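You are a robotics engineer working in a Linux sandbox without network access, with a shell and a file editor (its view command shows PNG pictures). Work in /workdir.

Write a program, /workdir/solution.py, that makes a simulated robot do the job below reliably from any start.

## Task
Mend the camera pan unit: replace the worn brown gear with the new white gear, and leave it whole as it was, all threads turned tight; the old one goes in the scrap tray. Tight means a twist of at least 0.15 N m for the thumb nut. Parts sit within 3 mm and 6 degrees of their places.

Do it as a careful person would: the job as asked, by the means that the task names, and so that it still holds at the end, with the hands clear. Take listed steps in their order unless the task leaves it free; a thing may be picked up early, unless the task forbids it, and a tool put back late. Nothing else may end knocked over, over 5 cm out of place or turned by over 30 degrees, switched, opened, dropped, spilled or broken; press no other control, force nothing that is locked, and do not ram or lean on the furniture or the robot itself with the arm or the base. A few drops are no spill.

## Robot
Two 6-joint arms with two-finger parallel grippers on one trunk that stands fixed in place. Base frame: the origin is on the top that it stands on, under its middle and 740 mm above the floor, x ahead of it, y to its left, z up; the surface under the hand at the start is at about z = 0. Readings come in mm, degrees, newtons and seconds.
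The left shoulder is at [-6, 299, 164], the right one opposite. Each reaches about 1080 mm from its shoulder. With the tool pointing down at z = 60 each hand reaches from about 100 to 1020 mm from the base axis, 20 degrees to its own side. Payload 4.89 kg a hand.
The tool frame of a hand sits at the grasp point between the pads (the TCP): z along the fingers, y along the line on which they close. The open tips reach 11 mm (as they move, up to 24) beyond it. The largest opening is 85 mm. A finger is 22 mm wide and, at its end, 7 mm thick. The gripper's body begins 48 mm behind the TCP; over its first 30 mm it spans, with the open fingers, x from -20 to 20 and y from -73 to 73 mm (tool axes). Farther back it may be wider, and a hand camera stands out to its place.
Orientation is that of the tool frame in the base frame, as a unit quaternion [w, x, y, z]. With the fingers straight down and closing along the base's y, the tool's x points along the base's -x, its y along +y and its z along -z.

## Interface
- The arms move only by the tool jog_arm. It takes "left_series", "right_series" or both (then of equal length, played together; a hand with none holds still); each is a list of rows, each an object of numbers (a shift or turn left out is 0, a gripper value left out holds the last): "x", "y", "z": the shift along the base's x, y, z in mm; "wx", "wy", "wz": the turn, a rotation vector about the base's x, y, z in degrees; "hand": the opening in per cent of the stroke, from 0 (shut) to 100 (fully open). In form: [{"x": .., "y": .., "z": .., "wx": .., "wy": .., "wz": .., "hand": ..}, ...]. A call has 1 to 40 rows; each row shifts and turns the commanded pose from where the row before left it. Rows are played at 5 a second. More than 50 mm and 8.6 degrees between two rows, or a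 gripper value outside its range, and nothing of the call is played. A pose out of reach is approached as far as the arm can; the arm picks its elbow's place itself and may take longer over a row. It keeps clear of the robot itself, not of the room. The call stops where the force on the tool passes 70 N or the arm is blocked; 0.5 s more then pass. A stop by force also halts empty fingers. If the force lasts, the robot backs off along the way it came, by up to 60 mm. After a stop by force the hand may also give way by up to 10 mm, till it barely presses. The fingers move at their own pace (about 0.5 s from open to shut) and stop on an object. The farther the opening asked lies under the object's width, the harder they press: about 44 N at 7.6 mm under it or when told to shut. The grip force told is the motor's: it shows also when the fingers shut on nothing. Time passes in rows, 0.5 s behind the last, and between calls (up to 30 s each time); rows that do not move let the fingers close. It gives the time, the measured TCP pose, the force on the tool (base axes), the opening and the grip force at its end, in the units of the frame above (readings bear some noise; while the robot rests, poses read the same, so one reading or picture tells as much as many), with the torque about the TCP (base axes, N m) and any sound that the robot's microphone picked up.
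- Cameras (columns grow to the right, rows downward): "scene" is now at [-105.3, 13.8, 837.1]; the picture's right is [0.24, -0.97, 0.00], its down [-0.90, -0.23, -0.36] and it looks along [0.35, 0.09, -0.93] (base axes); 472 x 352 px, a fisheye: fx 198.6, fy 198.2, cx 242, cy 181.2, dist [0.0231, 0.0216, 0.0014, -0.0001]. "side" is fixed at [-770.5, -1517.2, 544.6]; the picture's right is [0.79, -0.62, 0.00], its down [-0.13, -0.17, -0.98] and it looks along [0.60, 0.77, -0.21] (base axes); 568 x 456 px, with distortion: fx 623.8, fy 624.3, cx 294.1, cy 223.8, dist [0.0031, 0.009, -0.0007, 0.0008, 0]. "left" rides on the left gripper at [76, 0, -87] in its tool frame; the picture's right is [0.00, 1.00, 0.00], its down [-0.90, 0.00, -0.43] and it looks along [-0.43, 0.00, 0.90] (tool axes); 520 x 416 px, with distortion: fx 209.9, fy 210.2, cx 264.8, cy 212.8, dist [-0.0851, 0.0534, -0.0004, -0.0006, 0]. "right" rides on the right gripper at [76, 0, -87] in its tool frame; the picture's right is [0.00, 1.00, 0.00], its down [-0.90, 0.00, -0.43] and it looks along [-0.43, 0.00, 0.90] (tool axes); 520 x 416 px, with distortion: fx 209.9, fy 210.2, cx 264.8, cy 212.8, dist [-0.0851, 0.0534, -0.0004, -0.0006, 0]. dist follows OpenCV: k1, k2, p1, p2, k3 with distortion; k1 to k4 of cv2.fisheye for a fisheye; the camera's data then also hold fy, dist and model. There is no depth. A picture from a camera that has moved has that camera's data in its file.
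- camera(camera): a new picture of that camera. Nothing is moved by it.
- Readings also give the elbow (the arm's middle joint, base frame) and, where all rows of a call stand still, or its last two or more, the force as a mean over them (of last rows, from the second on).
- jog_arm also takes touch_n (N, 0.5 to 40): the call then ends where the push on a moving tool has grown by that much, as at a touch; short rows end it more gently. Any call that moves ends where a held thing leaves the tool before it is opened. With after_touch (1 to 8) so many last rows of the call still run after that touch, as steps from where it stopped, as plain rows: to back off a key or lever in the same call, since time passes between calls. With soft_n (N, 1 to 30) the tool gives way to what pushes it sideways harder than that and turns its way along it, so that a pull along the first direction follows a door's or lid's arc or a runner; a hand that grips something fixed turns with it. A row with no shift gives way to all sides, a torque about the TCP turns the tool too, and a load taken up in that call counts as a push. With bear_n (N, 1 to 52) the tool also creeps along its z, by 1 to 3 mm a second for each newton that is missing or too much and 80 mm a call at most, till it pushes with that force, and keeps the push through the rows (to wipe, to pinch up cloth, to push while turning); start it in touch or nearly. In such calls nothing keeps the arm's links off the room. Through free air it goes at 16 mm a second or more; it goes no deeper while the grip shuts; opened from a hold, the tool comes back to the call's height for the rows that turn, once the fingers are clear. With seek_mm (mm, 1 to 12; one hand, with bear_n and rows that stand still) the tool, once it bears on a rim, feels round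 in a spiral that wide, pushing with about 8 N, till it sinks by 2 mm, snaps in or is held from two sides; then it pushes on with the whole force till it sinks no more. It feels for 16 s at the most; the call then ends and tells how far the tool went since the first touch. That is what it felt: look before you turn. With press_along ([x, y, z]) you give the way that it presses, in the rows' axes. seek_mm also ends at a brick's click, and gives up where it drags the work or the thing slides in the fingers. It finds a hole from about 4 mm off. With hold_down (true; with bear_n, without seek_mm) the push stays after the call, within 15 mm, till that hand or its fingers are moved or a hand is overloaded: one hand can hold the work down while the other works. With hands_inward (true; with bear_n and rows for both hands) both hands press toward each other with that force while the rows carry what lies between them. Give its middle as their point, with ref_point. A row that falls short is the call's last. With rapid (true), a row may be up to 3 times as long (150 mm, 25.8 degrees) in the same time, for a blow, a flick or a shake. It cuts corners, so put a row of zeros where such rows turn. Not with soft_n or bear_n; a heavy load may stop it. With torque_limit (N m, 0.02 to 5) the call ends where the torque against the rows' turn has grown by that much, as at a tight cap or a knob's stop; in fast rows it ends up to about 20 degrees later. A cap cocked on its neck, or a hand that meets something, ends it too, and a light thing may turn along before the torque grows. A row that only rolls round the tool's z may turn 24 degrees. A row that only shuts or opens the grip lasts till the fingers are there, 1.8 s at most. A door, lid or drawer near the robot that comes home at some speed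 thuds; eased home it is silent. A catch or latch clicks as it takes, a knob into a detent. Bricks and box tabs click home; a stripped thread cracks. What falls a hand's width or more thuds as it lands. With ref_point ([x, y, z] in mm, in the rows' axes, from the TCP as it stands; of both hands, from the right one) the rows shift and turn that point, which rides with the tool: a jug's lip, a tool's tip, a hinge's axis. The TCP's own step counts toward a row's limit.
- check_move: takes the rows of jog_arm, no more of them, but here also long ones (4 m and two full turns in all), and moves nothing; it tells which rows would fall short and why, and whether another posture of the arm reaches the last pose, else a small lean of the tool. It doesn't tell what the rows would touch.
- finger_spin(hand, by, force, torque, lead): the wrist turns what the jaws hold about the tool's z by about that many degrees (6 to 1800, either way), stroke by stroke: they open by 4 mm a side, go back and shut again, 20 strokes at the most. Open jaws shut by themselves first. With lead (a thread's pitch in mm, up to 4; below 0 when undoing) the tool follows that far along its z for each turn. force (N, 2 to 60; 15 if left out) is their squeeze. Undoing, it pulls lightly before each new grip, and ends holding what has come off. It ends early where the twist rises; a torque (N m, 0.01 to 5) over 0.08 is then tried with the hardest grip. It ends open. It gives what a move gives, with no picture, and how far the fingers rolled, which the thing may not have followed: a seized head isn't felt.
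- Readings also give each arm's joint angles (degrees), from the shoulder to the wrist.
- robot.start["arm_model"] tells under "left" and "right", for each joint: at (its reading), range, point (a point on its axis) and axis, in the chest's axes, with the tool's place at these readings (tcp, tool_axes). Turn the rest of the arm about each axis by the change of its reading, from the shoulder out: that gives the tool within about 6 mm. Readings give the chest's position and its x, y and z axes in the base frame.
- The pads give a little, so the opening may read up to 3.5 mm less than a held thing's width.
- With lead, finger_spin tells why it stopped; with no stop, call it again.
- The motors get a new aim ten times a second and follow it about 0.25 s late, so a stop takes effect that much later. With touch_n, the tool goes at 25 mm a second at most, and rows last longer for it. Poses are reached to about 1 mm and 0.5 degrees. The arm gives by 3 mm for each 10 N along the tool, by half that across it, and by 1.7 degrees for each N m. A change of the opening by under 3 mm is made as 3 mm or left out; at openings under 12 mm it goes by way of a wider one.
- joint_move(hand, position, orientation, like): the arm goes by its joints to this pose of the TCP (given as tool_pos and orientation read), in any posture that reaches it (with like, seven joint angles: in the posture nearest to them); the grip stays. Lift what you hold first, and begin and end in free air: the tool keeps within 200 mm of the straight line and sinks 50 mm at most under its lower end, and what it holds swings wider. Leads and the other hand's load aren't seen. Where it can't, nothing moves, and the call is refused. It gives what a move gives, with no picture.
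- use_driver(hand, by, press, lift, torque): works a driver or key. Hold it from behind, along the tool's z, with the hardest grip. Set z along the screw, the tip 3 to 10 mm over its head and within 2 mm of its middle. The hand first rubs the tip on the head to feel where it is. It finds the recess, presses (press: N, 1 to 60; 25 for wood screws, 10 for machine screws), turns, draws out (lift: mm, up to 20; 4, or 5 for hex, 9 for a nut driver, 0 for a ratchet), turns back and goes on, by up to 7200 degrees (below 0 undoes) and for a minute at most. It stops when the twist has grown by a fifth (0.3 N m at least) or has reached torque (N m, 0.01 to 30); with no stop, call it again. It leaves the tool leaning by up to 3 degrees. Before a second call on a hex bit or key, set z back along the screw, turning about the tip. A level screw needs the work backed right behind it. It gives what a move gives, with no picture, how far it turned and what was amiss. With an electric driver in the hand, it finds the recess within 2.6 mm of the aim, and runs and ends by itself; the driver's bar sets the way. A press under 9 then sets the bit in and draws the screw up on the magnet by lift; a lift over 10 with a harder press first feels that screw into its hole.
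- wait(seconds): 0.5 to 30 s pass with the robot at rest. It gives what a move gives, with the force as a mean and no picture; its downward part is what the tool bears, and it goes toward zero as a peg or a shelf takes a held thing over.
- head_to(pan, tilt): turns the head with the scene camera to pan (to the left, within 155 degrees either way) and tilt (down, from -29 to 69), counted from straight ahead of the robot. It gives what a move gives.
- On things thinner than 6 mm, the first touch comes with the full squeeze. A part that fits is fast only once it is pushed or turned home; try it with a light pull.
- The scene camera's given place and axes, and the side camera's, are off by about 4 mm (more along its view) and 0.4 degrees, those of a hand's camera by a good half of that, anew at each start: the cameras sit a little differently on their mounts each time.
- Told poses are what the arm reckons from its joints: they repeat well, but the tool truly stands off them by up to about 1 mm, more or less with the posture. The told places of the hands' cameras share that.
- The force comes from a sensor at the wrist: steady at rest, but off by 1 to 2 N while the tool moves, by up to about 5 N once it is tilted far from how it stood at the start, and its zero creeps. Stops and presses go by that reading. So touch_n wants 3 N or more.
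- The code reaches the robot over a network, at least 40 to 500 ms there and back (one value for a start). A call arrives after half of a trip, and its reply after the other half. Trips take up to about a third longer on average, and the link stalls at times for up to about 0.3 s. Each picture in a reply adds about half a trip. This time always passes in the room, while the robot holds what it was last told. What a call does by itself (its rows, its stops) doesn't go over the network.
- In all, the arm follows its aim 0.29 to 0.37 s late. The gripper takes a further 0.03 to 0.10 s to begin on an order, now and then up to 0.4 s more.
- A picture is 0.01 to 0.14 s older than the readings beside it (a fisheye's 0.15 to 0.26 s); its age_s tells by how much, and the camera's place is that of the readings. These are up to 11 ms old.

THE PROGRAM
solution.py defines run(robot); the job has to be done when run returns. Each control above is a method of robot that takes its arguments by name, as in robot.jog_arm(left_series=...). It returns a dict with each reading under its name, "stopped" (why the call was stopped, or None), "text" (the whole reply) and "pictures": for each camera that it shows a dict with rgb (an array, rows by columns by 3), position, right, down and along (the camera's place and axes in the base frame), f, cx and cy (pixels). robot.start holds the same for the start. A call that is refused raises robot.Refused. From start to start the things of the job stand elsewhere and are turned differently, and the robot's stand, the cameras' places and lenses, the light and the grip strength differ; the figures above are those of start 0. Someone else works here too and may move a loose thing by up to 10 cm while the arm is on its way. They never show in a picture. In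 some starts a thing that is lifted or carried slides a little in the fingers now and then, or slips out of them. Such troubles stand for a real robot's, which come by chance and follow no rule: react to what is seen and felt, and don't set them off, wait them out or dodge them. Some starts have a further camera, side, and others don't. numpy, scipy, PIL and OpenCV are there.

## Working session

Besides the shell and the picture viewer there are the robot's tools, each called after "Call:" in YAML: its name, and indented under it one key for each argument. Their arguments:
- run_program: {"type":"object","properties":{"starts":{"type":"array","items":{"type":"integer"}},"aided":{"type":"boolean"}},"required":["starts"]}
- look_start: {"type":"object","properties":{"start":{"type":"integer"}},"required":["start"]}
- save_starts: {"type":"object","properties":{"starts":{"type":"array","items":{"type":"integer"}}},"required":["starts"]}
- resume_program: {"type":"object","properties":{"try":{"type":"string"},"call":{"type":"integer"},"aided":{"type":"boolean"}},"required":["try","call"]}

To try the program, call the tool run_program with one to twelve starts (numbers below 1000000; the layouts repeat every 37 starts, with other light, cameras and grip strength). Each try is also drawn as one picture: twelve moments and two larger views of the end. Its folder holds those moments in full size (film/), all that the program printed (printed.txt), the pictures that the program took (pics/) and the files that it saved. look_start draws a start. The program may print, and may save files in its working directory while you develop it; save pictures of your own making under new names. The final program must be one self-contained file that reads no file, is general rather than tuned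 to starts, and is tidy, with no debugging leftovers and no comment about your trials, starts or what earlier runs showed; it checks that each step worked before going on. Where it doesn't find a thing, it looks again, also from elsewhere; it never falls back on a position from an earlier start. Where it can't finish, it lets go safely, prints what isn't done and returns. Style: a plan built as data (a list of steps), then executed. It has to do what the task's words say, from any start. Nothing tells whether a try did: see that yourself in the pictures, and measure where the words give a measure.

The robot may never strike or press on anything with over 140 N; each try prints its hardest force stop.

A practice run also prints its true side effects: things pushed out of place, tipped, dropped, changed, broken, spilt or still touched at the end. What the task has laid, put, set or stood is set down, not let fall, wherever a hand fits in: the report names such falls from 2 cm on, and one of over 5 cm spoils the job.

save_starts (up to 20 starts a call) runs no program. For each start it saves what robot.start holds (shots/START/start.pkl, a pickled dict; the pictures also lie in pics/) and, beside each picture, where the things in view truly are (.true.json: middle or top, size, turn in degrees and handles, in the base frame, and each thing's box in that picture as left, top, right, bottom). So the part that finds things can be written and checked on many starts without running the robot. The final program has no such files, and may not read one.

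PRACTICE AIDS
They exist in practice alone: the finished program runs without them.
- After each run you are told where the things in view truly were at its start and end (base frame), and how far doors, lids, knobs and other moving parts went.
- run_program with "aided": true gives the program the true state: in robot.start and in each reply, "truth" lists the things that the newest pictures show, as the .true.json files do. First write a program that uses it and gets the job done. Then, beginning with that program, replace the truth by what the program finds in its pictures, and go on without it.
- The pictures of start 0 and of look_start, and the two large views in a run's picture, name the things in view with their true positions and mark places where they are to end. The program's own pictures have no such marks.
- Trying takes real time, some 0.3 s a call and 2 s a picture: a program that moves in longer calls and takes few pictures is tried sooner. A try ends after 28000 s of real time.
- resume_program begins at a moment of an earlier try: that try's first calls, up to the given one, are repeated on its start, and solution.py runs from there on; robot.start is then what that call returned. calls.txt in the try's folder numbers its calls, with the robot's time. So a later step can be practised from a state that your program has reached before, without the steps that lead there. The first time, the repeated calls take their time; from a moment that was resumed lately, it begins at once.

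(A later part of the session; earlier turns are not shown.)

Call:
run_program:
  starts: [259,260,261,262,263,264,265,266,267,268,269,270]

```text
start 259: the program ran to its end; ended at 1343 s after 413 calls; force stops 0; side effects: none; picture: runs/052_start259/film.png
truly, at the start (base frame, mm): pan unit housing middle [167.0, -79.0, 48.0], turned -59.0 degrees; white gear middle [189.0, 235.0, 15.0], turned -129.0 degrees; blue gear middle [168.0, -81.0, 65.0], turned -59.0 degrees; brass output gear middle [184.0, -108.0, 87.0], turned -59.0 degrees; bearing plate middle [167.0, -79.0, 81.0], turned -59.0 degrees; thumb nut middle [128.0, -12.0, 92.0], turned -59.0 degrees; thumb nut middle [207.0, -147.0, 92.0], turned -59.0 degrees; study camera middle [179.0, -111.0, 123.0], turned -59.0 degrees; worn brown gear middle [153.0, -56.0, 57.0], turned -59.0 degrees; pan scrap top [349.0, -318.0, 4.0], turned -90.0 degrees; pan unit leaflet middle [482.0, -2.0, 133.0], turned -93.0 degrees
truly, at the end (base frame, mm): pan unit housing middle [164.0, -82.0, 48.0], turned -60.0 degrees; white gear middle [151.0, -59.0, 57.0], turned 121.0 degrees; blue gear middle [165.0, -84.0, 65.0], turned -60.0 degrees; bearing plate middle [164.0, -82.0, 81.0], turned -60.0 degrees; thumb nut middle [125.0, -15.0, 92.0], turned 3.0 degrees; thumb nut middle [203.0, -149.0, 92.0], turned -101.0 degrees; study camera middle [176.0, -113.0, 123.0], turned -59.0 degrees; worn brown gear middle [350.0, -320.0, 15.0], turned -120.0 degrees; pan scrap top [349.0, -318.0, 4.0], turned -90.0 degrees
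The worn gear is in the scrap tray, and the unit is whole again with the new gear in it.

start 260: the program ran to its end; ended at 1421 s after 409 calls; force stops 0; side effects: none; picture: runs/052_start260/film.png
truly, at the start (base frame, mm): pan unit housing middle [261.0, 128.0, 48.0], turned -129.0 degrees; white gear middle [200.0, 379.0, 15.0], turned -87.0 degrees; blue gear middle [260.0, 127.0, 65.0], turned -129.0 degrees; brass output gear middle [241.0, 102.0, 87.0], turned -129.0 degrees; orange spacer middle [278.0, 149.0, 72.0], turned -129.0 degrees; bearing plate middle [261.0, 128.0, 81.0], turned -129.0 degrees; thumb nut middle [310.0, 189.0, 92.0], turned -129.0 degrees; thumb nut middle [213.0, 67.0, 92.0], turned -129.0 degrees; study camera middle [236.0, 106.0, 123.0], turned -129.0 degrees; worn brown gear middle [278.0, 149.0, 57.0], turned -129.0 degrees; pan scrap top [203.0, -135.0, 4.0], turned -6.0 degrees; pan unit leaflet middle [513.0, -24.0, 133.0], turned -95.0 degrees; spares tray middle [200.0, 379.0, 9.0], turned -87.0 degrees
truly, at the end (base frame, mm): pan unit housing middle [261.0, 127.0, 48.0], turned -129.0 degrees; white gear middle [278.0, 148.0, 57.0], turned 44.0 degrees; blue gear middle [260.0, 125.0, 65.0], turned -129.0 degrees; brass output gear middle [241.0, 102.0, 87.0], turned -128.0 degrees; orange spacer middle [278.0, 148.0, 72.0], turned -129.0 degrees; bearing plate middle [262.0, 127.0, 80.0], turned -129.0 degrees; thumb nut middle [310.0, 188.0, 92.0], turned -97.0 degrees; thumb nut middle [213.0, 66.0, 92.0], turned -79.0 degrees; study camera middle [236.0, 106.0, 123.0], turned -129.0 degrees; worn brown gear middle [202.0, -135.0, 15.0], turned -150.0 degrees; pan scrap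 top [203.0, -135.0, 4.0], turned -6.0 degrees
The worn gear is in the scrap tray, and the unit is whole again with the new gear in it.

start 261: the program ran to its end; ended at 1501 s after 500 calls; force stops 0; side effects: none; picture: runs/052_start261/film.png
truly, at the start (base frame, mm): pan unit housing middle [146.0, -116.0, 48.0], turned -104.0 degrees; white gear middle [133.0, 127.0, 15.0], turned -92.0 degrees; blue gear middle [145.0, -118.0, 65.0], turned -104.0 degrees; brass output gear middle [138.0, -148.0, 87.0], turned -104.0 degrees; bearing plate middle [146.0, -116.0, 81.0], turned -104.0 degrees; thumb nut middle [164.0, -40.0, 92.0], turned -104.0 degrees; thumb nut middle [127.0, -192.0, 92.0], turned -104.0 degrees; study camera middle [132.0, -146.0, 123.0], turned -104.0 degrees; worn brown gear middle [152.0, -90.0, 57.0], turned -104.0 degrees; pan scrap top [286.0, -430.0, 4.0], turned -75.0 degrees; pan unit leaflet middle [405.0, -35.0, 133.0], turned -93.0 degrees; scrap tray middle [286.0, -430.0, 9.0], turned -75.0 degrees
truly, at the end (base frame, mm): pan unit housing middle [143.0, -114.0, 48.0], turned -103.0 degrees; white gear middle [150.0, -88.0, 57.0], turned 86.0 degrees; blue gear middle [143.0, -116.0, 65.0], turned -103.0 degrees; brass output gear middle [136.0, -146.0, 87.0], turned -162.0 degrees; bearing plate middle [143.0, -114.0, 81.0], turned -103.0 degrees; thumb nut middle [161.0, -38.0, 92.0], turned -53.0 degrees; thumb nut middle [125.0, -190.0, 92.0], turned -58.0 degrees; study camera middle [130.0, -145.0, 123.0], turned -104.0 degrees; worn brown gear middle [270.0, -434.0, 15.0], turned -120.0 degrees; pan scrap top [286.0, -430.0, 4.0], turned -75.0 degrees
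put on the brass output gear: the fingers met something on their way down to the brass output gear
put on the brass output gear: the brass output gear does not go down its pin
The worn gear is in the scrap tray, and the unit is whole again with the new gear in it.

start 262: the program ran to its end; ended at 1454 s after 438 calls; force stops 0; side effects: none; picture: runs/052_start262/film.png
truly, at the start (base frame, mm): pan unit housing middle [192.0, -149.0, 48.0], turned -34.0 degrees; white gear middle [174.0, 156.0, 15.0], turned -105.0 degrees; blue gear middle [194.0, -150.0, 65.0], turned -34.0 degrees; brass output gear middle [219.0, -167.0, 87.0], turned -34.0 degrees; bearing plate middle [192.0, -149.0, 81.0], turned -34.0 degrees; thumb nut middle [128.0, -105.0, 92.0], turned -34.0 degrees; thumb nut middle [256.0, -193.0, 92.0], turned -34.0 degrees; study camera middle [216.0, -172.0, 123.0], turned -34.0 degrees; worn brown gear middle [170.0, -133.0, 57.0], turned -34.0 degrees; pan scrap top [227.0, -394.0, 4.0], turned -121.0 degrees; pan unit leaflet middle [487.0, -35.0, 133.0], turned -84.0 degrees
truly, at the end (base frame, mm): pan unit housing middle [194.0, -146.0, 48.0], turned -33.0 degrees; white gear middle [172.0, -131.0, 57.0], turned 152.0 degrees; blue gear middle [195.0, -147.0, 65.0], turned -43.0 degrees; brass output gear middle [222.0, -164.0, 87.0], turned -34.0 degrees; bearing plate middle [194.0, -146.0, 81.0], turned -33.0 degrees; thumb nut middle [129.0, -103.0, 92.0], turned 78.0 degrees; thumb nut middle [259.0, -189.0, 92.0], turned -52.0 degrees; study camera middle [218.0, -169.0, 123.0], turned -34.0 degrees; worn brown gear middle [229.0, -394.0, 15.0], turned -120.0 degrees; pan scrap top [227.0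, -394.0, 4.0], turned -121.0 degrees
The worn gear is in the scrap tray, and the unit is whole again with the new gear in it.

start 263: the program ran to its end; ended at 1290 s after 424 calls; force stops 0; side effects: none; picture: runs/052_start263/film.png
truly, at the start (base frame, mm): pan unit housing middle [234.0, 0.0, 48.0], turned -87.0 degrees; white gear middle [223.0, 213.0, 15.0], turned -84.0 degrees; blue gear middle [234.0, -2.0, 65.0], turned -87.0 degrees; brass output gear middle [236.0, -33.0, 87.0], turned -87.0 degrees; bearing plate middle [234.0, 0.0, 81.0], turned -87.0 degrees; thumb nut middle [229.0, 78.0, 92.0], turned -87.0 degrees; thumb nut middle [238.0, -78.0, 92.0], turned -87.0 degrees; study camera middle [230.0, -34.0, 123.0], turned -87.0 degrees; worn brown gear middle [232.0, 27.0, 57.0], turned -87.0 degrees; pan scrap top [149.0, -265.0, 4.0], turned -83.0 degrees; pan unit leaflet middle [520.0, 38.0, 133.0], turned -87.0 degrees
truly, at the end (base frame, mm): pan unit housing middle [231.0, 1.0, 48.0], turned -86.0 degrees; white gear middle [230.0, 27.0, 57.0], turned 93.0 degrees; blue gear middle [231.0, -1.0, 65.0], turned -86.0 degrees; brass output gear middle [234.0, -33.0, 87.0], turned -86.0 degrees; bearing plate middle [231.0, 1.0, 81.0], turned -86.0 degrees; thumb nut middle [226.0, 78.0, 92.0], turned 15.0 degrees; thumb nut middle [237.0, -77.0, 92.0], turned -140.0 degrees; study camera middle [228.0, -33.0, 123.0], turned -86.0 degrees; worn brown gear middle [151.0, -265.0, 15.0], turned -121.0 degrees; pan scrap top [149.0, -265.0, 4.0], turned -83.0 degrees
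The worn gear is in the scrap tray, and the unit is whole again with the new gear in it.

start 264: the program ran to its end; ended at 1498 s after 524 calls; force stops 0; side effects: none; picture: runs/052_start264/film.png
truly, at the start (base frame, mm): pan unit housing middle [176.0, -38.0, 48.0], turned -24.0 degrees; white gear middle [116.0, 250.0, 15.0], turned -93.0 degrees; blue gear middle [178.0, -38.0, 65.0], turned -24.0 degrees; brass output gear middle [206.0, -51.0, 87.0], turned -24.0 degrees; bearing plate middle [176.0, -38.0, 81.0], turned -24.0 degrees; thumb nut middle [105.0, -5.0, 92.0], turned -24.0 degrees; thumb nut middle [247.0, -70.0, 92.0], turned -24.0 degrees; study camera middle [204.0, -57.0, 123.0], turned -24.0 degrees; worn brown gear middle [151.0, -26.0, 57.0], turned -24.0 degrees; pan scrap top [253.0, -361.0, 4.0], turned -86.0 degrees; pan unit leaflet middle [496.0, -48.0, 133.0], turned -90.0 degrees; scrap tray middle [253.0, -361.0, 9.0], turned -86.0 degrees
truly, at the end (base frame, mm): pan unit housing middle [176.0, -36.0, 48.0], turned -24.0 degrees; white gear middle [151.0, -25.0, 57.0], turned 166.0 degrees; blue gear middle [178.0, -37.0, 65.0], turned -22.0 degrees; brass output gear middle [206.0, -50.0, 87.0], turned -24.0 degrees; bearing plate middle [176.0, -36.0, 80.0], turned -25.0 degrees; thumb nut middle [105.0, -4.0, 92.0], turned 172.0 degrees; thumb nut middle [247.0, -68.0, 92.0], turned 149.0 degrees; study camera middle [204.0, -56.0, 123.0], turned -24.0 degrees; worn brown gear middle [255.0, -360.0, 15.0], turned -30.0 degrees; pan scrap top [253.0, -361.0, 4.0], turned -87.0 degrees
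take off the thumb nut at the output end: the thumb nut at the output end slipped out of the fingers
The worn gear is in the scrap tray, and the unit is whole again with the new gear in it.

start 265: the program ran to its end; ended at 1404 s after 429 calls; force stops 0; side effects: none; picture: runs/052_start265/film.png
truly, at the start (base frame, mm): pan unit housing middle [216.0, 53.0, 48.0], turned -130.0 degrees; white gear middle [172.0, 253.0, 15.0], turned -104.0 degrees; blue gear middle [215.0, 51.0, 65.0], turned -130.0 degrees; brass output gear middle [195.0, 27.0, 87.0], turned -130.0 degrees; bearing plate middle [216.0, 53.0, 81.0], turned -130.0 degrees; thumb nut middle [266.0, 112.0, 92.0], turned -130.0 degrees; thumb nut middle [166.0, -7.0, 92.0], turned -130.0 degrees; study camera middle [190.0, 31.0, 123.0], turned -130.0 degrees; worn brown gear middle [233.0, 73.0, 57.0], turned -130.0 degrees; pan scrap top [161.0, -242.0, 4.0], turned -101.0 degrees; pan unit leaflet middle [463.0, -84.0, 133.0], turned -95.0 degrees; spares tray middle [172.0, 253.0, 9.0], turned -104.0 degrees
truly, at the end (base frame, mm): pan unit housing middle [216.0, 52.0, 48.0], turned -130.0 degrees; white gear middle [233.0, 72.0, 57.0], turned 25.0 degrees; blue gear middle [215.0, 50.0, 65.0], turned -130.0 degrees; brass output gear middle [195.0, 26.0, 87.0], turned -130.0 degrees; orange spacer middle [233.0, 72.0, 72.0], turned -130.0 degrees; bearing plate middle [217.0, 52.0, 81.0], turned -130.0 degrees; thumb nut middle [266.0, 111.0, 92.0], turned -97.0 degrees; thumb nut middle [165.0, -8.0, 92.0], turned -67.0 degrees; study camera middle [190.0, 30.0, 123.0], turned -130.0 degrees; worn brown gear middle [162.0, -242.0, 15.0], turned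 -151.0 degrees; pan scrap top [161.0, -242.0, 4.0], turned -101.0 degrees
The worn gear is in the scrap tray, and the unit is whole again with the new gear in it.

start 266: the program ran to its end; ended at 1443 s after 432 calls; force stops 0; side effects: none; picture: runs/052_start266/film.png
truly, at the start (base frame, mm): pan unit housing middle [206.0, 24.0, 48.0], turned -27.0 degrees; white gear middle [107.0, 270.0, 15.0], turned -88.0 degrees; blue gear middle [208.0, 23.0, 65.0], turned -27.0 degrees; brass output gear middle [235.0, 9.0, 87.0], turned -27.0 degrees; bearing plate middle [206.0, 24.0, 81.0], turned -27.0 degrees; thumb nut middle [137.0, 60.0, 92.0], turned -27.0 degrees; thumb nut middle [275.0, -12.0, 92.0], turned -27.0 degrees; study camera middle [233.0, 4.0, 123.0], turned -27.0 degrees; worn brown gear middle [182.0, 36.0, 57.0], turned -27.0 degrees; pan scrap top [196.0, -387.0, 4.0], turned -100.0 degrees; pan unit leaflet middle [457.0, 14.0, 133.0], turned -94.0 degrees; scrap tray middle [196.0, -387.0, 9.0], turned -100.0 degrees
truly, at the end (base frame, mm): pan unit housing middle [204.0, 21.0, 48.0], turned -27.0 degrees; white gear middle [180.0, 33.0, 57.0], turned 145.0 degrees; blue gear middle [205.0, 20.0, 65.0], turned -28.0 degrees; brass output gear middle [234.0, 6.0, 87.0], turned -28.0 degrees; bearing plate middle [204.0, 21.0, 81.0], turned -27.0 degrees; thumb nut middle [135.0, 57.0, 92.0], turned 91.0 degrees; thumb nut middle [273.0, -15.0, 92.0], turned 70.0 degrees; study camera middle [231.0, 1.0, 123.0], turned -28.0 degrees; worn brown gear middle [212.0, -370.0, 15.0], turned 180.0 degrees; pan scrap top [196.0, -387.0, 4.0], turned -100.0 degrees
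The worn gear is in the scrap tray, and the unit is whole again with the new gear in it.

start 267: the program ran to its end; ended at 1644 s after 535 calls; force stops 0; side effects: none; picture: runs/052_start267/film.png
truly, at the start (base frame, mm): pan unit housing middle [248.0, -164.0, 48.0], turned -110.0 degrees; white gear middle [181.0, 235.0, 15.0], turned -102.0 degrees; blue gear middle [247.0, -166.0, 65.0], turned -110.0 degrees; brass output gear middle [237.0, -196.0, 87.0], turned -110.0 degrees; bearing plate middle [248.0, -164.0, 81.0], turned -110.0 degrees; thumb nut middle [274.0, -91.0, 92.0], turned -110.0 degrees; thumb nut middle [222.0, -238.0, 92.0], turned -110.0 degrees; study camera middle [231.0, -194.0, 123.0], turned -110.0 degrees; worn brown gear middle [257.0, -139.0, 57.0], turned -110.0 degrees; pan scrap top [253.0, -381.0, 4.0], turned -120.0 degrees; pan unit leaflet middle [499.0, -156.0, 133.0], turned -97.0 degrees
truly, at the end (base frame, mm): pan unit housing middle [246.0, -163.0, 48.0], turned -109.0 degrees; white gear middle [255.0, -138.0, 57.0], turned 64.0 degrees; blue gear middle [245.0, -165.0, 65.0], turned -110.0 degrees; brass output gear middle [235.0, -195.0, 87.0], turned -109.0 degrees; bearing plate middle [245.0, -164.0, 81.0], turned -109.0 degrees; thumb nut middle [271.0, -89.0, 92.0], turned 133.0 degrees; thumb nut middle [220.0, -237.0, 92.0], turned -30.0 degrees; study camera middle [229.0, -193.0, 123.0], turned -110.0 degrees; worn brown gear middle [253.0, -380.0, 15.0], turned -128.0 degrees; pan scrap top [253.0, -381.0, 4.0], turned -120.0 degrees
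take off the study camera: the study camera slipped out of the fingers
The worn gear is in the scrap tray, and the unit is whole again with the new gear in it.

start 268: the program ran to its end; ended at 1392 s after 437 calls; force stops 0; side effects: none; picture: runs/052_start268/film.png
truly, at the start (base frame, mm): pan unit housing middle [168.0, 31.0, 48.0], turned -112.0 degrees; white gear middle [248.0, 320.0, 15.0], turned -65.0 degrees; blue gear middle [167.0, 29.0, 65.0], turned -112.0 degrees; brass output gear middle [156.0, 0.0, 87.0], turned -112.0 degrees; bearing plate middle [168.0, 31.0, 81.0], turned -112.0 degrees; thumb nut middle [197.0, 103.0, 92.0], turned -112.0 degrees; thumb nut middle [139.0, -42.0, 92.0], turned -112.0 degrees; study camera middle [150.0, 2.0, 123.0], turned -112.0 degrees; worn brown gear middle [178.0, 56.0, 57.0], turned -112.0 degrees; pan scrap top [163.0, -269.0, 4.0], turned -73.0 degrees; pan unit leaflet middle [500.0, -108.0, 133.0], turned -84.0 degrees
truly, at the end (base frame, mm): pan unit housing middle [167.0, 29.0, 48.0], turned -112.0 degrees; white gear middle [178.0, 55.0, 57.0], turned 43.0 degrees; blue gear middle [167.0, 27.0, 65.0], turned -112.0 degrees; brass output gear middle [155.0, -2.0, 87.0], turned -112.0 degrees; orange spacer middle [177.0, 54.0, 72.0], turned -113.0 degrees; bearing plate middle [167.0, 29.0, 80.0], turned -112.0 degrees; thumb nut middle [196.0, 102.0, 92.0], turned -92.0 degrees; thumb nut middle [138.0, -43.0, 92.0], turned -30.0 degrees; study camera middle [149.0, 1.0, 123.0], turned -112.0 degrees; worn brown gear middle [165.0, -268.0, 15.0], turned -120.0 degrees; pan scrap top [163.0, -269.0, 4.0], turned -73.0 degrees
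The worn gear is in the scrap tray, and the unit is whole again with the new gear in it.

start 269: the program ran to its end; ended at 1391 s after 440 calls; force stops 0; side effects: none; picture: runs/052_start269/film.png
truly, at the start (base frame, mm): pan unit housing middle [199.0, 106.0, 48.0], turned -62.0 degrees; white gear middle [190.0, 360.0, 15.0], turned -90.0 degrees; blue gear middle [200.0, 104.0, 65.0], turned -62.0 degrees; brass output gear middle [215.0, 76.0, 87.0], turned -62.0 degrees; bearing plate middle [199.0, 106.0, 81.0], turned -62.0 degrees; thumb nut middle [163.0, 174.0, 92.0], turned -62.0 degrees; thumb nut middle [236.0, 37.0, 92.0], turned -62.0 degrees; study camera middle [210.0, 74.0, 123.0], turned -62.0 degrees; worn brown gear middle [187.0, 129.0, 57.0], turned -62.0 degrees; pan scrap top [108.0, -289.0, 4.0], turned -89.0 degrees; pan unit leaflet middle [423.0, 69.0, 133.0], turned -93.0 degrees
truly, at the end (base frame, mm): pan unit housing middle [197.0, 104.0, 48.0], turned -62.0 degrees; blue gear middle [198.0, 102.0, 65.0], turned -62.0 degrees; brass output gear middle [213.0, 74.0, 87.0], turned -62.0 degrees; bearing plate middle [197.0, 104.0, 80.0], turned -62.0 degrees; thumb nut middle [161.0, 173.0, 92.0], turned 138.0 degrees; thumb nut middle [233.0, 34.0, 92.0], turned 44.0 degrees; study camera middle [207.0, 72.0, 123.0], turned -62.0 degrees; worn brown gear middle [113.0, -266.0, 15.0], turned -90.0 degrees; pan scrap top [108.0, -289.0, 4.0], turned -89.0 degrees
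The worn gear is in the scrap tray, and the unit is whole again with the new gear in it.

start 270: the program ran to its end; ended at 1360 s after 439 calls; force stops 0; side effects: none; picture: runs/052_start270/film.png
truly, at the start (base frame, mm): pan unit housing middle [242.0, 72.0, 48.0], turned -109.0 degrees; white gear middle [287.0, 286.0, 15.0], turned -68.0 degrees; blue gear middle [242.0, 70.0, 65.0], turned -109.0 degrees; brass output gear middle [232.0, 41.0, 87.0], turned -109.0 degrees; bearing plate middle [242.0, 72.0, 81.0], turned -109.0 degrees; thumb nut middle [268.0, 146.0, 92.0], turned -109.0 degrees; thumb nut middle [217.0, -2.0, 92.0], turned -109.0 degrees; study camera middle [226.0, 43.0, 123.0], turned -109.0 degrees; worn brown gear middle [251.0, 98.0, 57.0], turned -109.0 degrees; pan scrap top [253.0, -167.0, 4.0], turned -166.0 degrees; pan unit leaflet middle [474.0, -72.0, 133.0], turned -86.0 degrees; spares tray middle [287.0, 286.0, 9.0], turned -68.0 degrees; scrap tray middle [253.0, -167.0, 9.0], turned -166.0 degrees
truly, at the end (base frame, mm): pan unit housing middle [241.0, 71.0, 48.0], turned -109.0 degrees; white gear middle [251.0, 97.0, 57.0], turned 172.0 degrees; blue gear middle [241.0, 69.0, 65.0], turned -110.0 degrees; brass output gear middle [231.0, 41.0, 87.0], turned -109.0 degrees; bearing plate middle [241.0, 72.0, 81.0], turned -110.0 degrees; thumb nut middle [267.0, 145.0, 92.0], turned -83.0 degrees; thumb nut middle [215.0, -2.0, 92.0], turned -118.0 degrees; study camera middle [225.0, 43.0, 123.0], turned -109.0 degrees; worn brown gear middle [255.0, -167.0, 15.0], turned -150.0 degrees; pan scrap top [253.0, -167.0, 4.0], turned -166.0 degrees
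put on the new white gear: the fingers did not close on the new white gear
The worn gear is in the scrap tray, and the unit is whole again with the new gear in it.
```

```bash
cd /workdir && cp solution.py old/final_052.py && ls runs | tail -15 && python3 t50.py v/a.png runs/052_* && python3 t51.py v/b.png runs/052_*; cat t50.py t51.py; wc -l solution.py
```

```text
049_start239
050_start239
051_start250
052_start259
052_start260
052_start261
052_start262
052_start263
052_start264
052_start265
052_start266
052_start267
052_start268
052_start269
052_start270
# montage: for each run, the close-up just before the plate goes on (4th+ from the end) and the last close-up, cropped
import sys,glob,cv2,numpy as np
dirs=sys.argv[2:]
tiles=[]
for d in dirs:
    fs=sorted(glob.glob(d+'/pics/*.png'))
    i=cv2.imread(fs[-1]); 
    i=i[40:230,120:400].astype(np.float32)
    i=np.clip(255*(i/np.percentile(i,99))**0.6,0,255).astype(np.uint8)
    i=cv2.resize(i,None,fx=1.5,fy=1.5,interpolation=cv2.INTER_CUBIC)
    cv2.putText(i,d.split('_')[-1],(4,14),0,0.5,(0,255,255),1)
    tiles.append(i)
while len(tiles)%3: tiles.append(0*tiles[0])
cv2.imwrite(sys.argv[1],np.vstack([np.hstack(tiles[k:k+3]) for k in range(0,len(tiles),3)]))
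# montage: for each run, the last close-up of the unit in which the gears are uncovered
import sys,glob,cv2,json,numpy as np
import whole as W
dirs=sys.argv[2:]
tiles=[]
for d in dirs:
    fs=sorted(glob.glob(d+'/pics/*.png'),key=lambda f:int(f.split('/')[-1].split('_')[0]))
    for f in fs[::-1]:
        j=json.load(open(f[:-3]+'json')); 
        if abs(j['position'][2]-262)>4: continue
        j['rgb']=cv2.imread(f)[...,::-1]
        try: c=W.View(j).colours
        except Exception: continue
        if c['blue'][95:135,240:290].mean()>0.2 and c['dark'][70:160,170:360].mean()>0.2: break
    i=cv2.imread(f)
    i=i[40:230,120:400].astype(np.float32)
    i=np.clip(255*(i/np.percentile(i,99))**0.6,0,255).astype(np.uint8)
    i=cv2.resize(i,None,fx=1.5,fy=1.5,interpolation=cv2.INTER_CUBIC)
    cv2.putText(i,d.split('_')[-1]+' '+f.split('/')[-1],(4,14),0,0.5,(0,255,255),1)
    tiles.append(i)
while len(tiles)%3: tiles.append(0*tiles[0])
cv2.imwrite(sys.argv[1],np.vstack([np.hstack(tiles[k:k+3]) for k in range(0,len(tiles),3)]))
1569 solution.py
```

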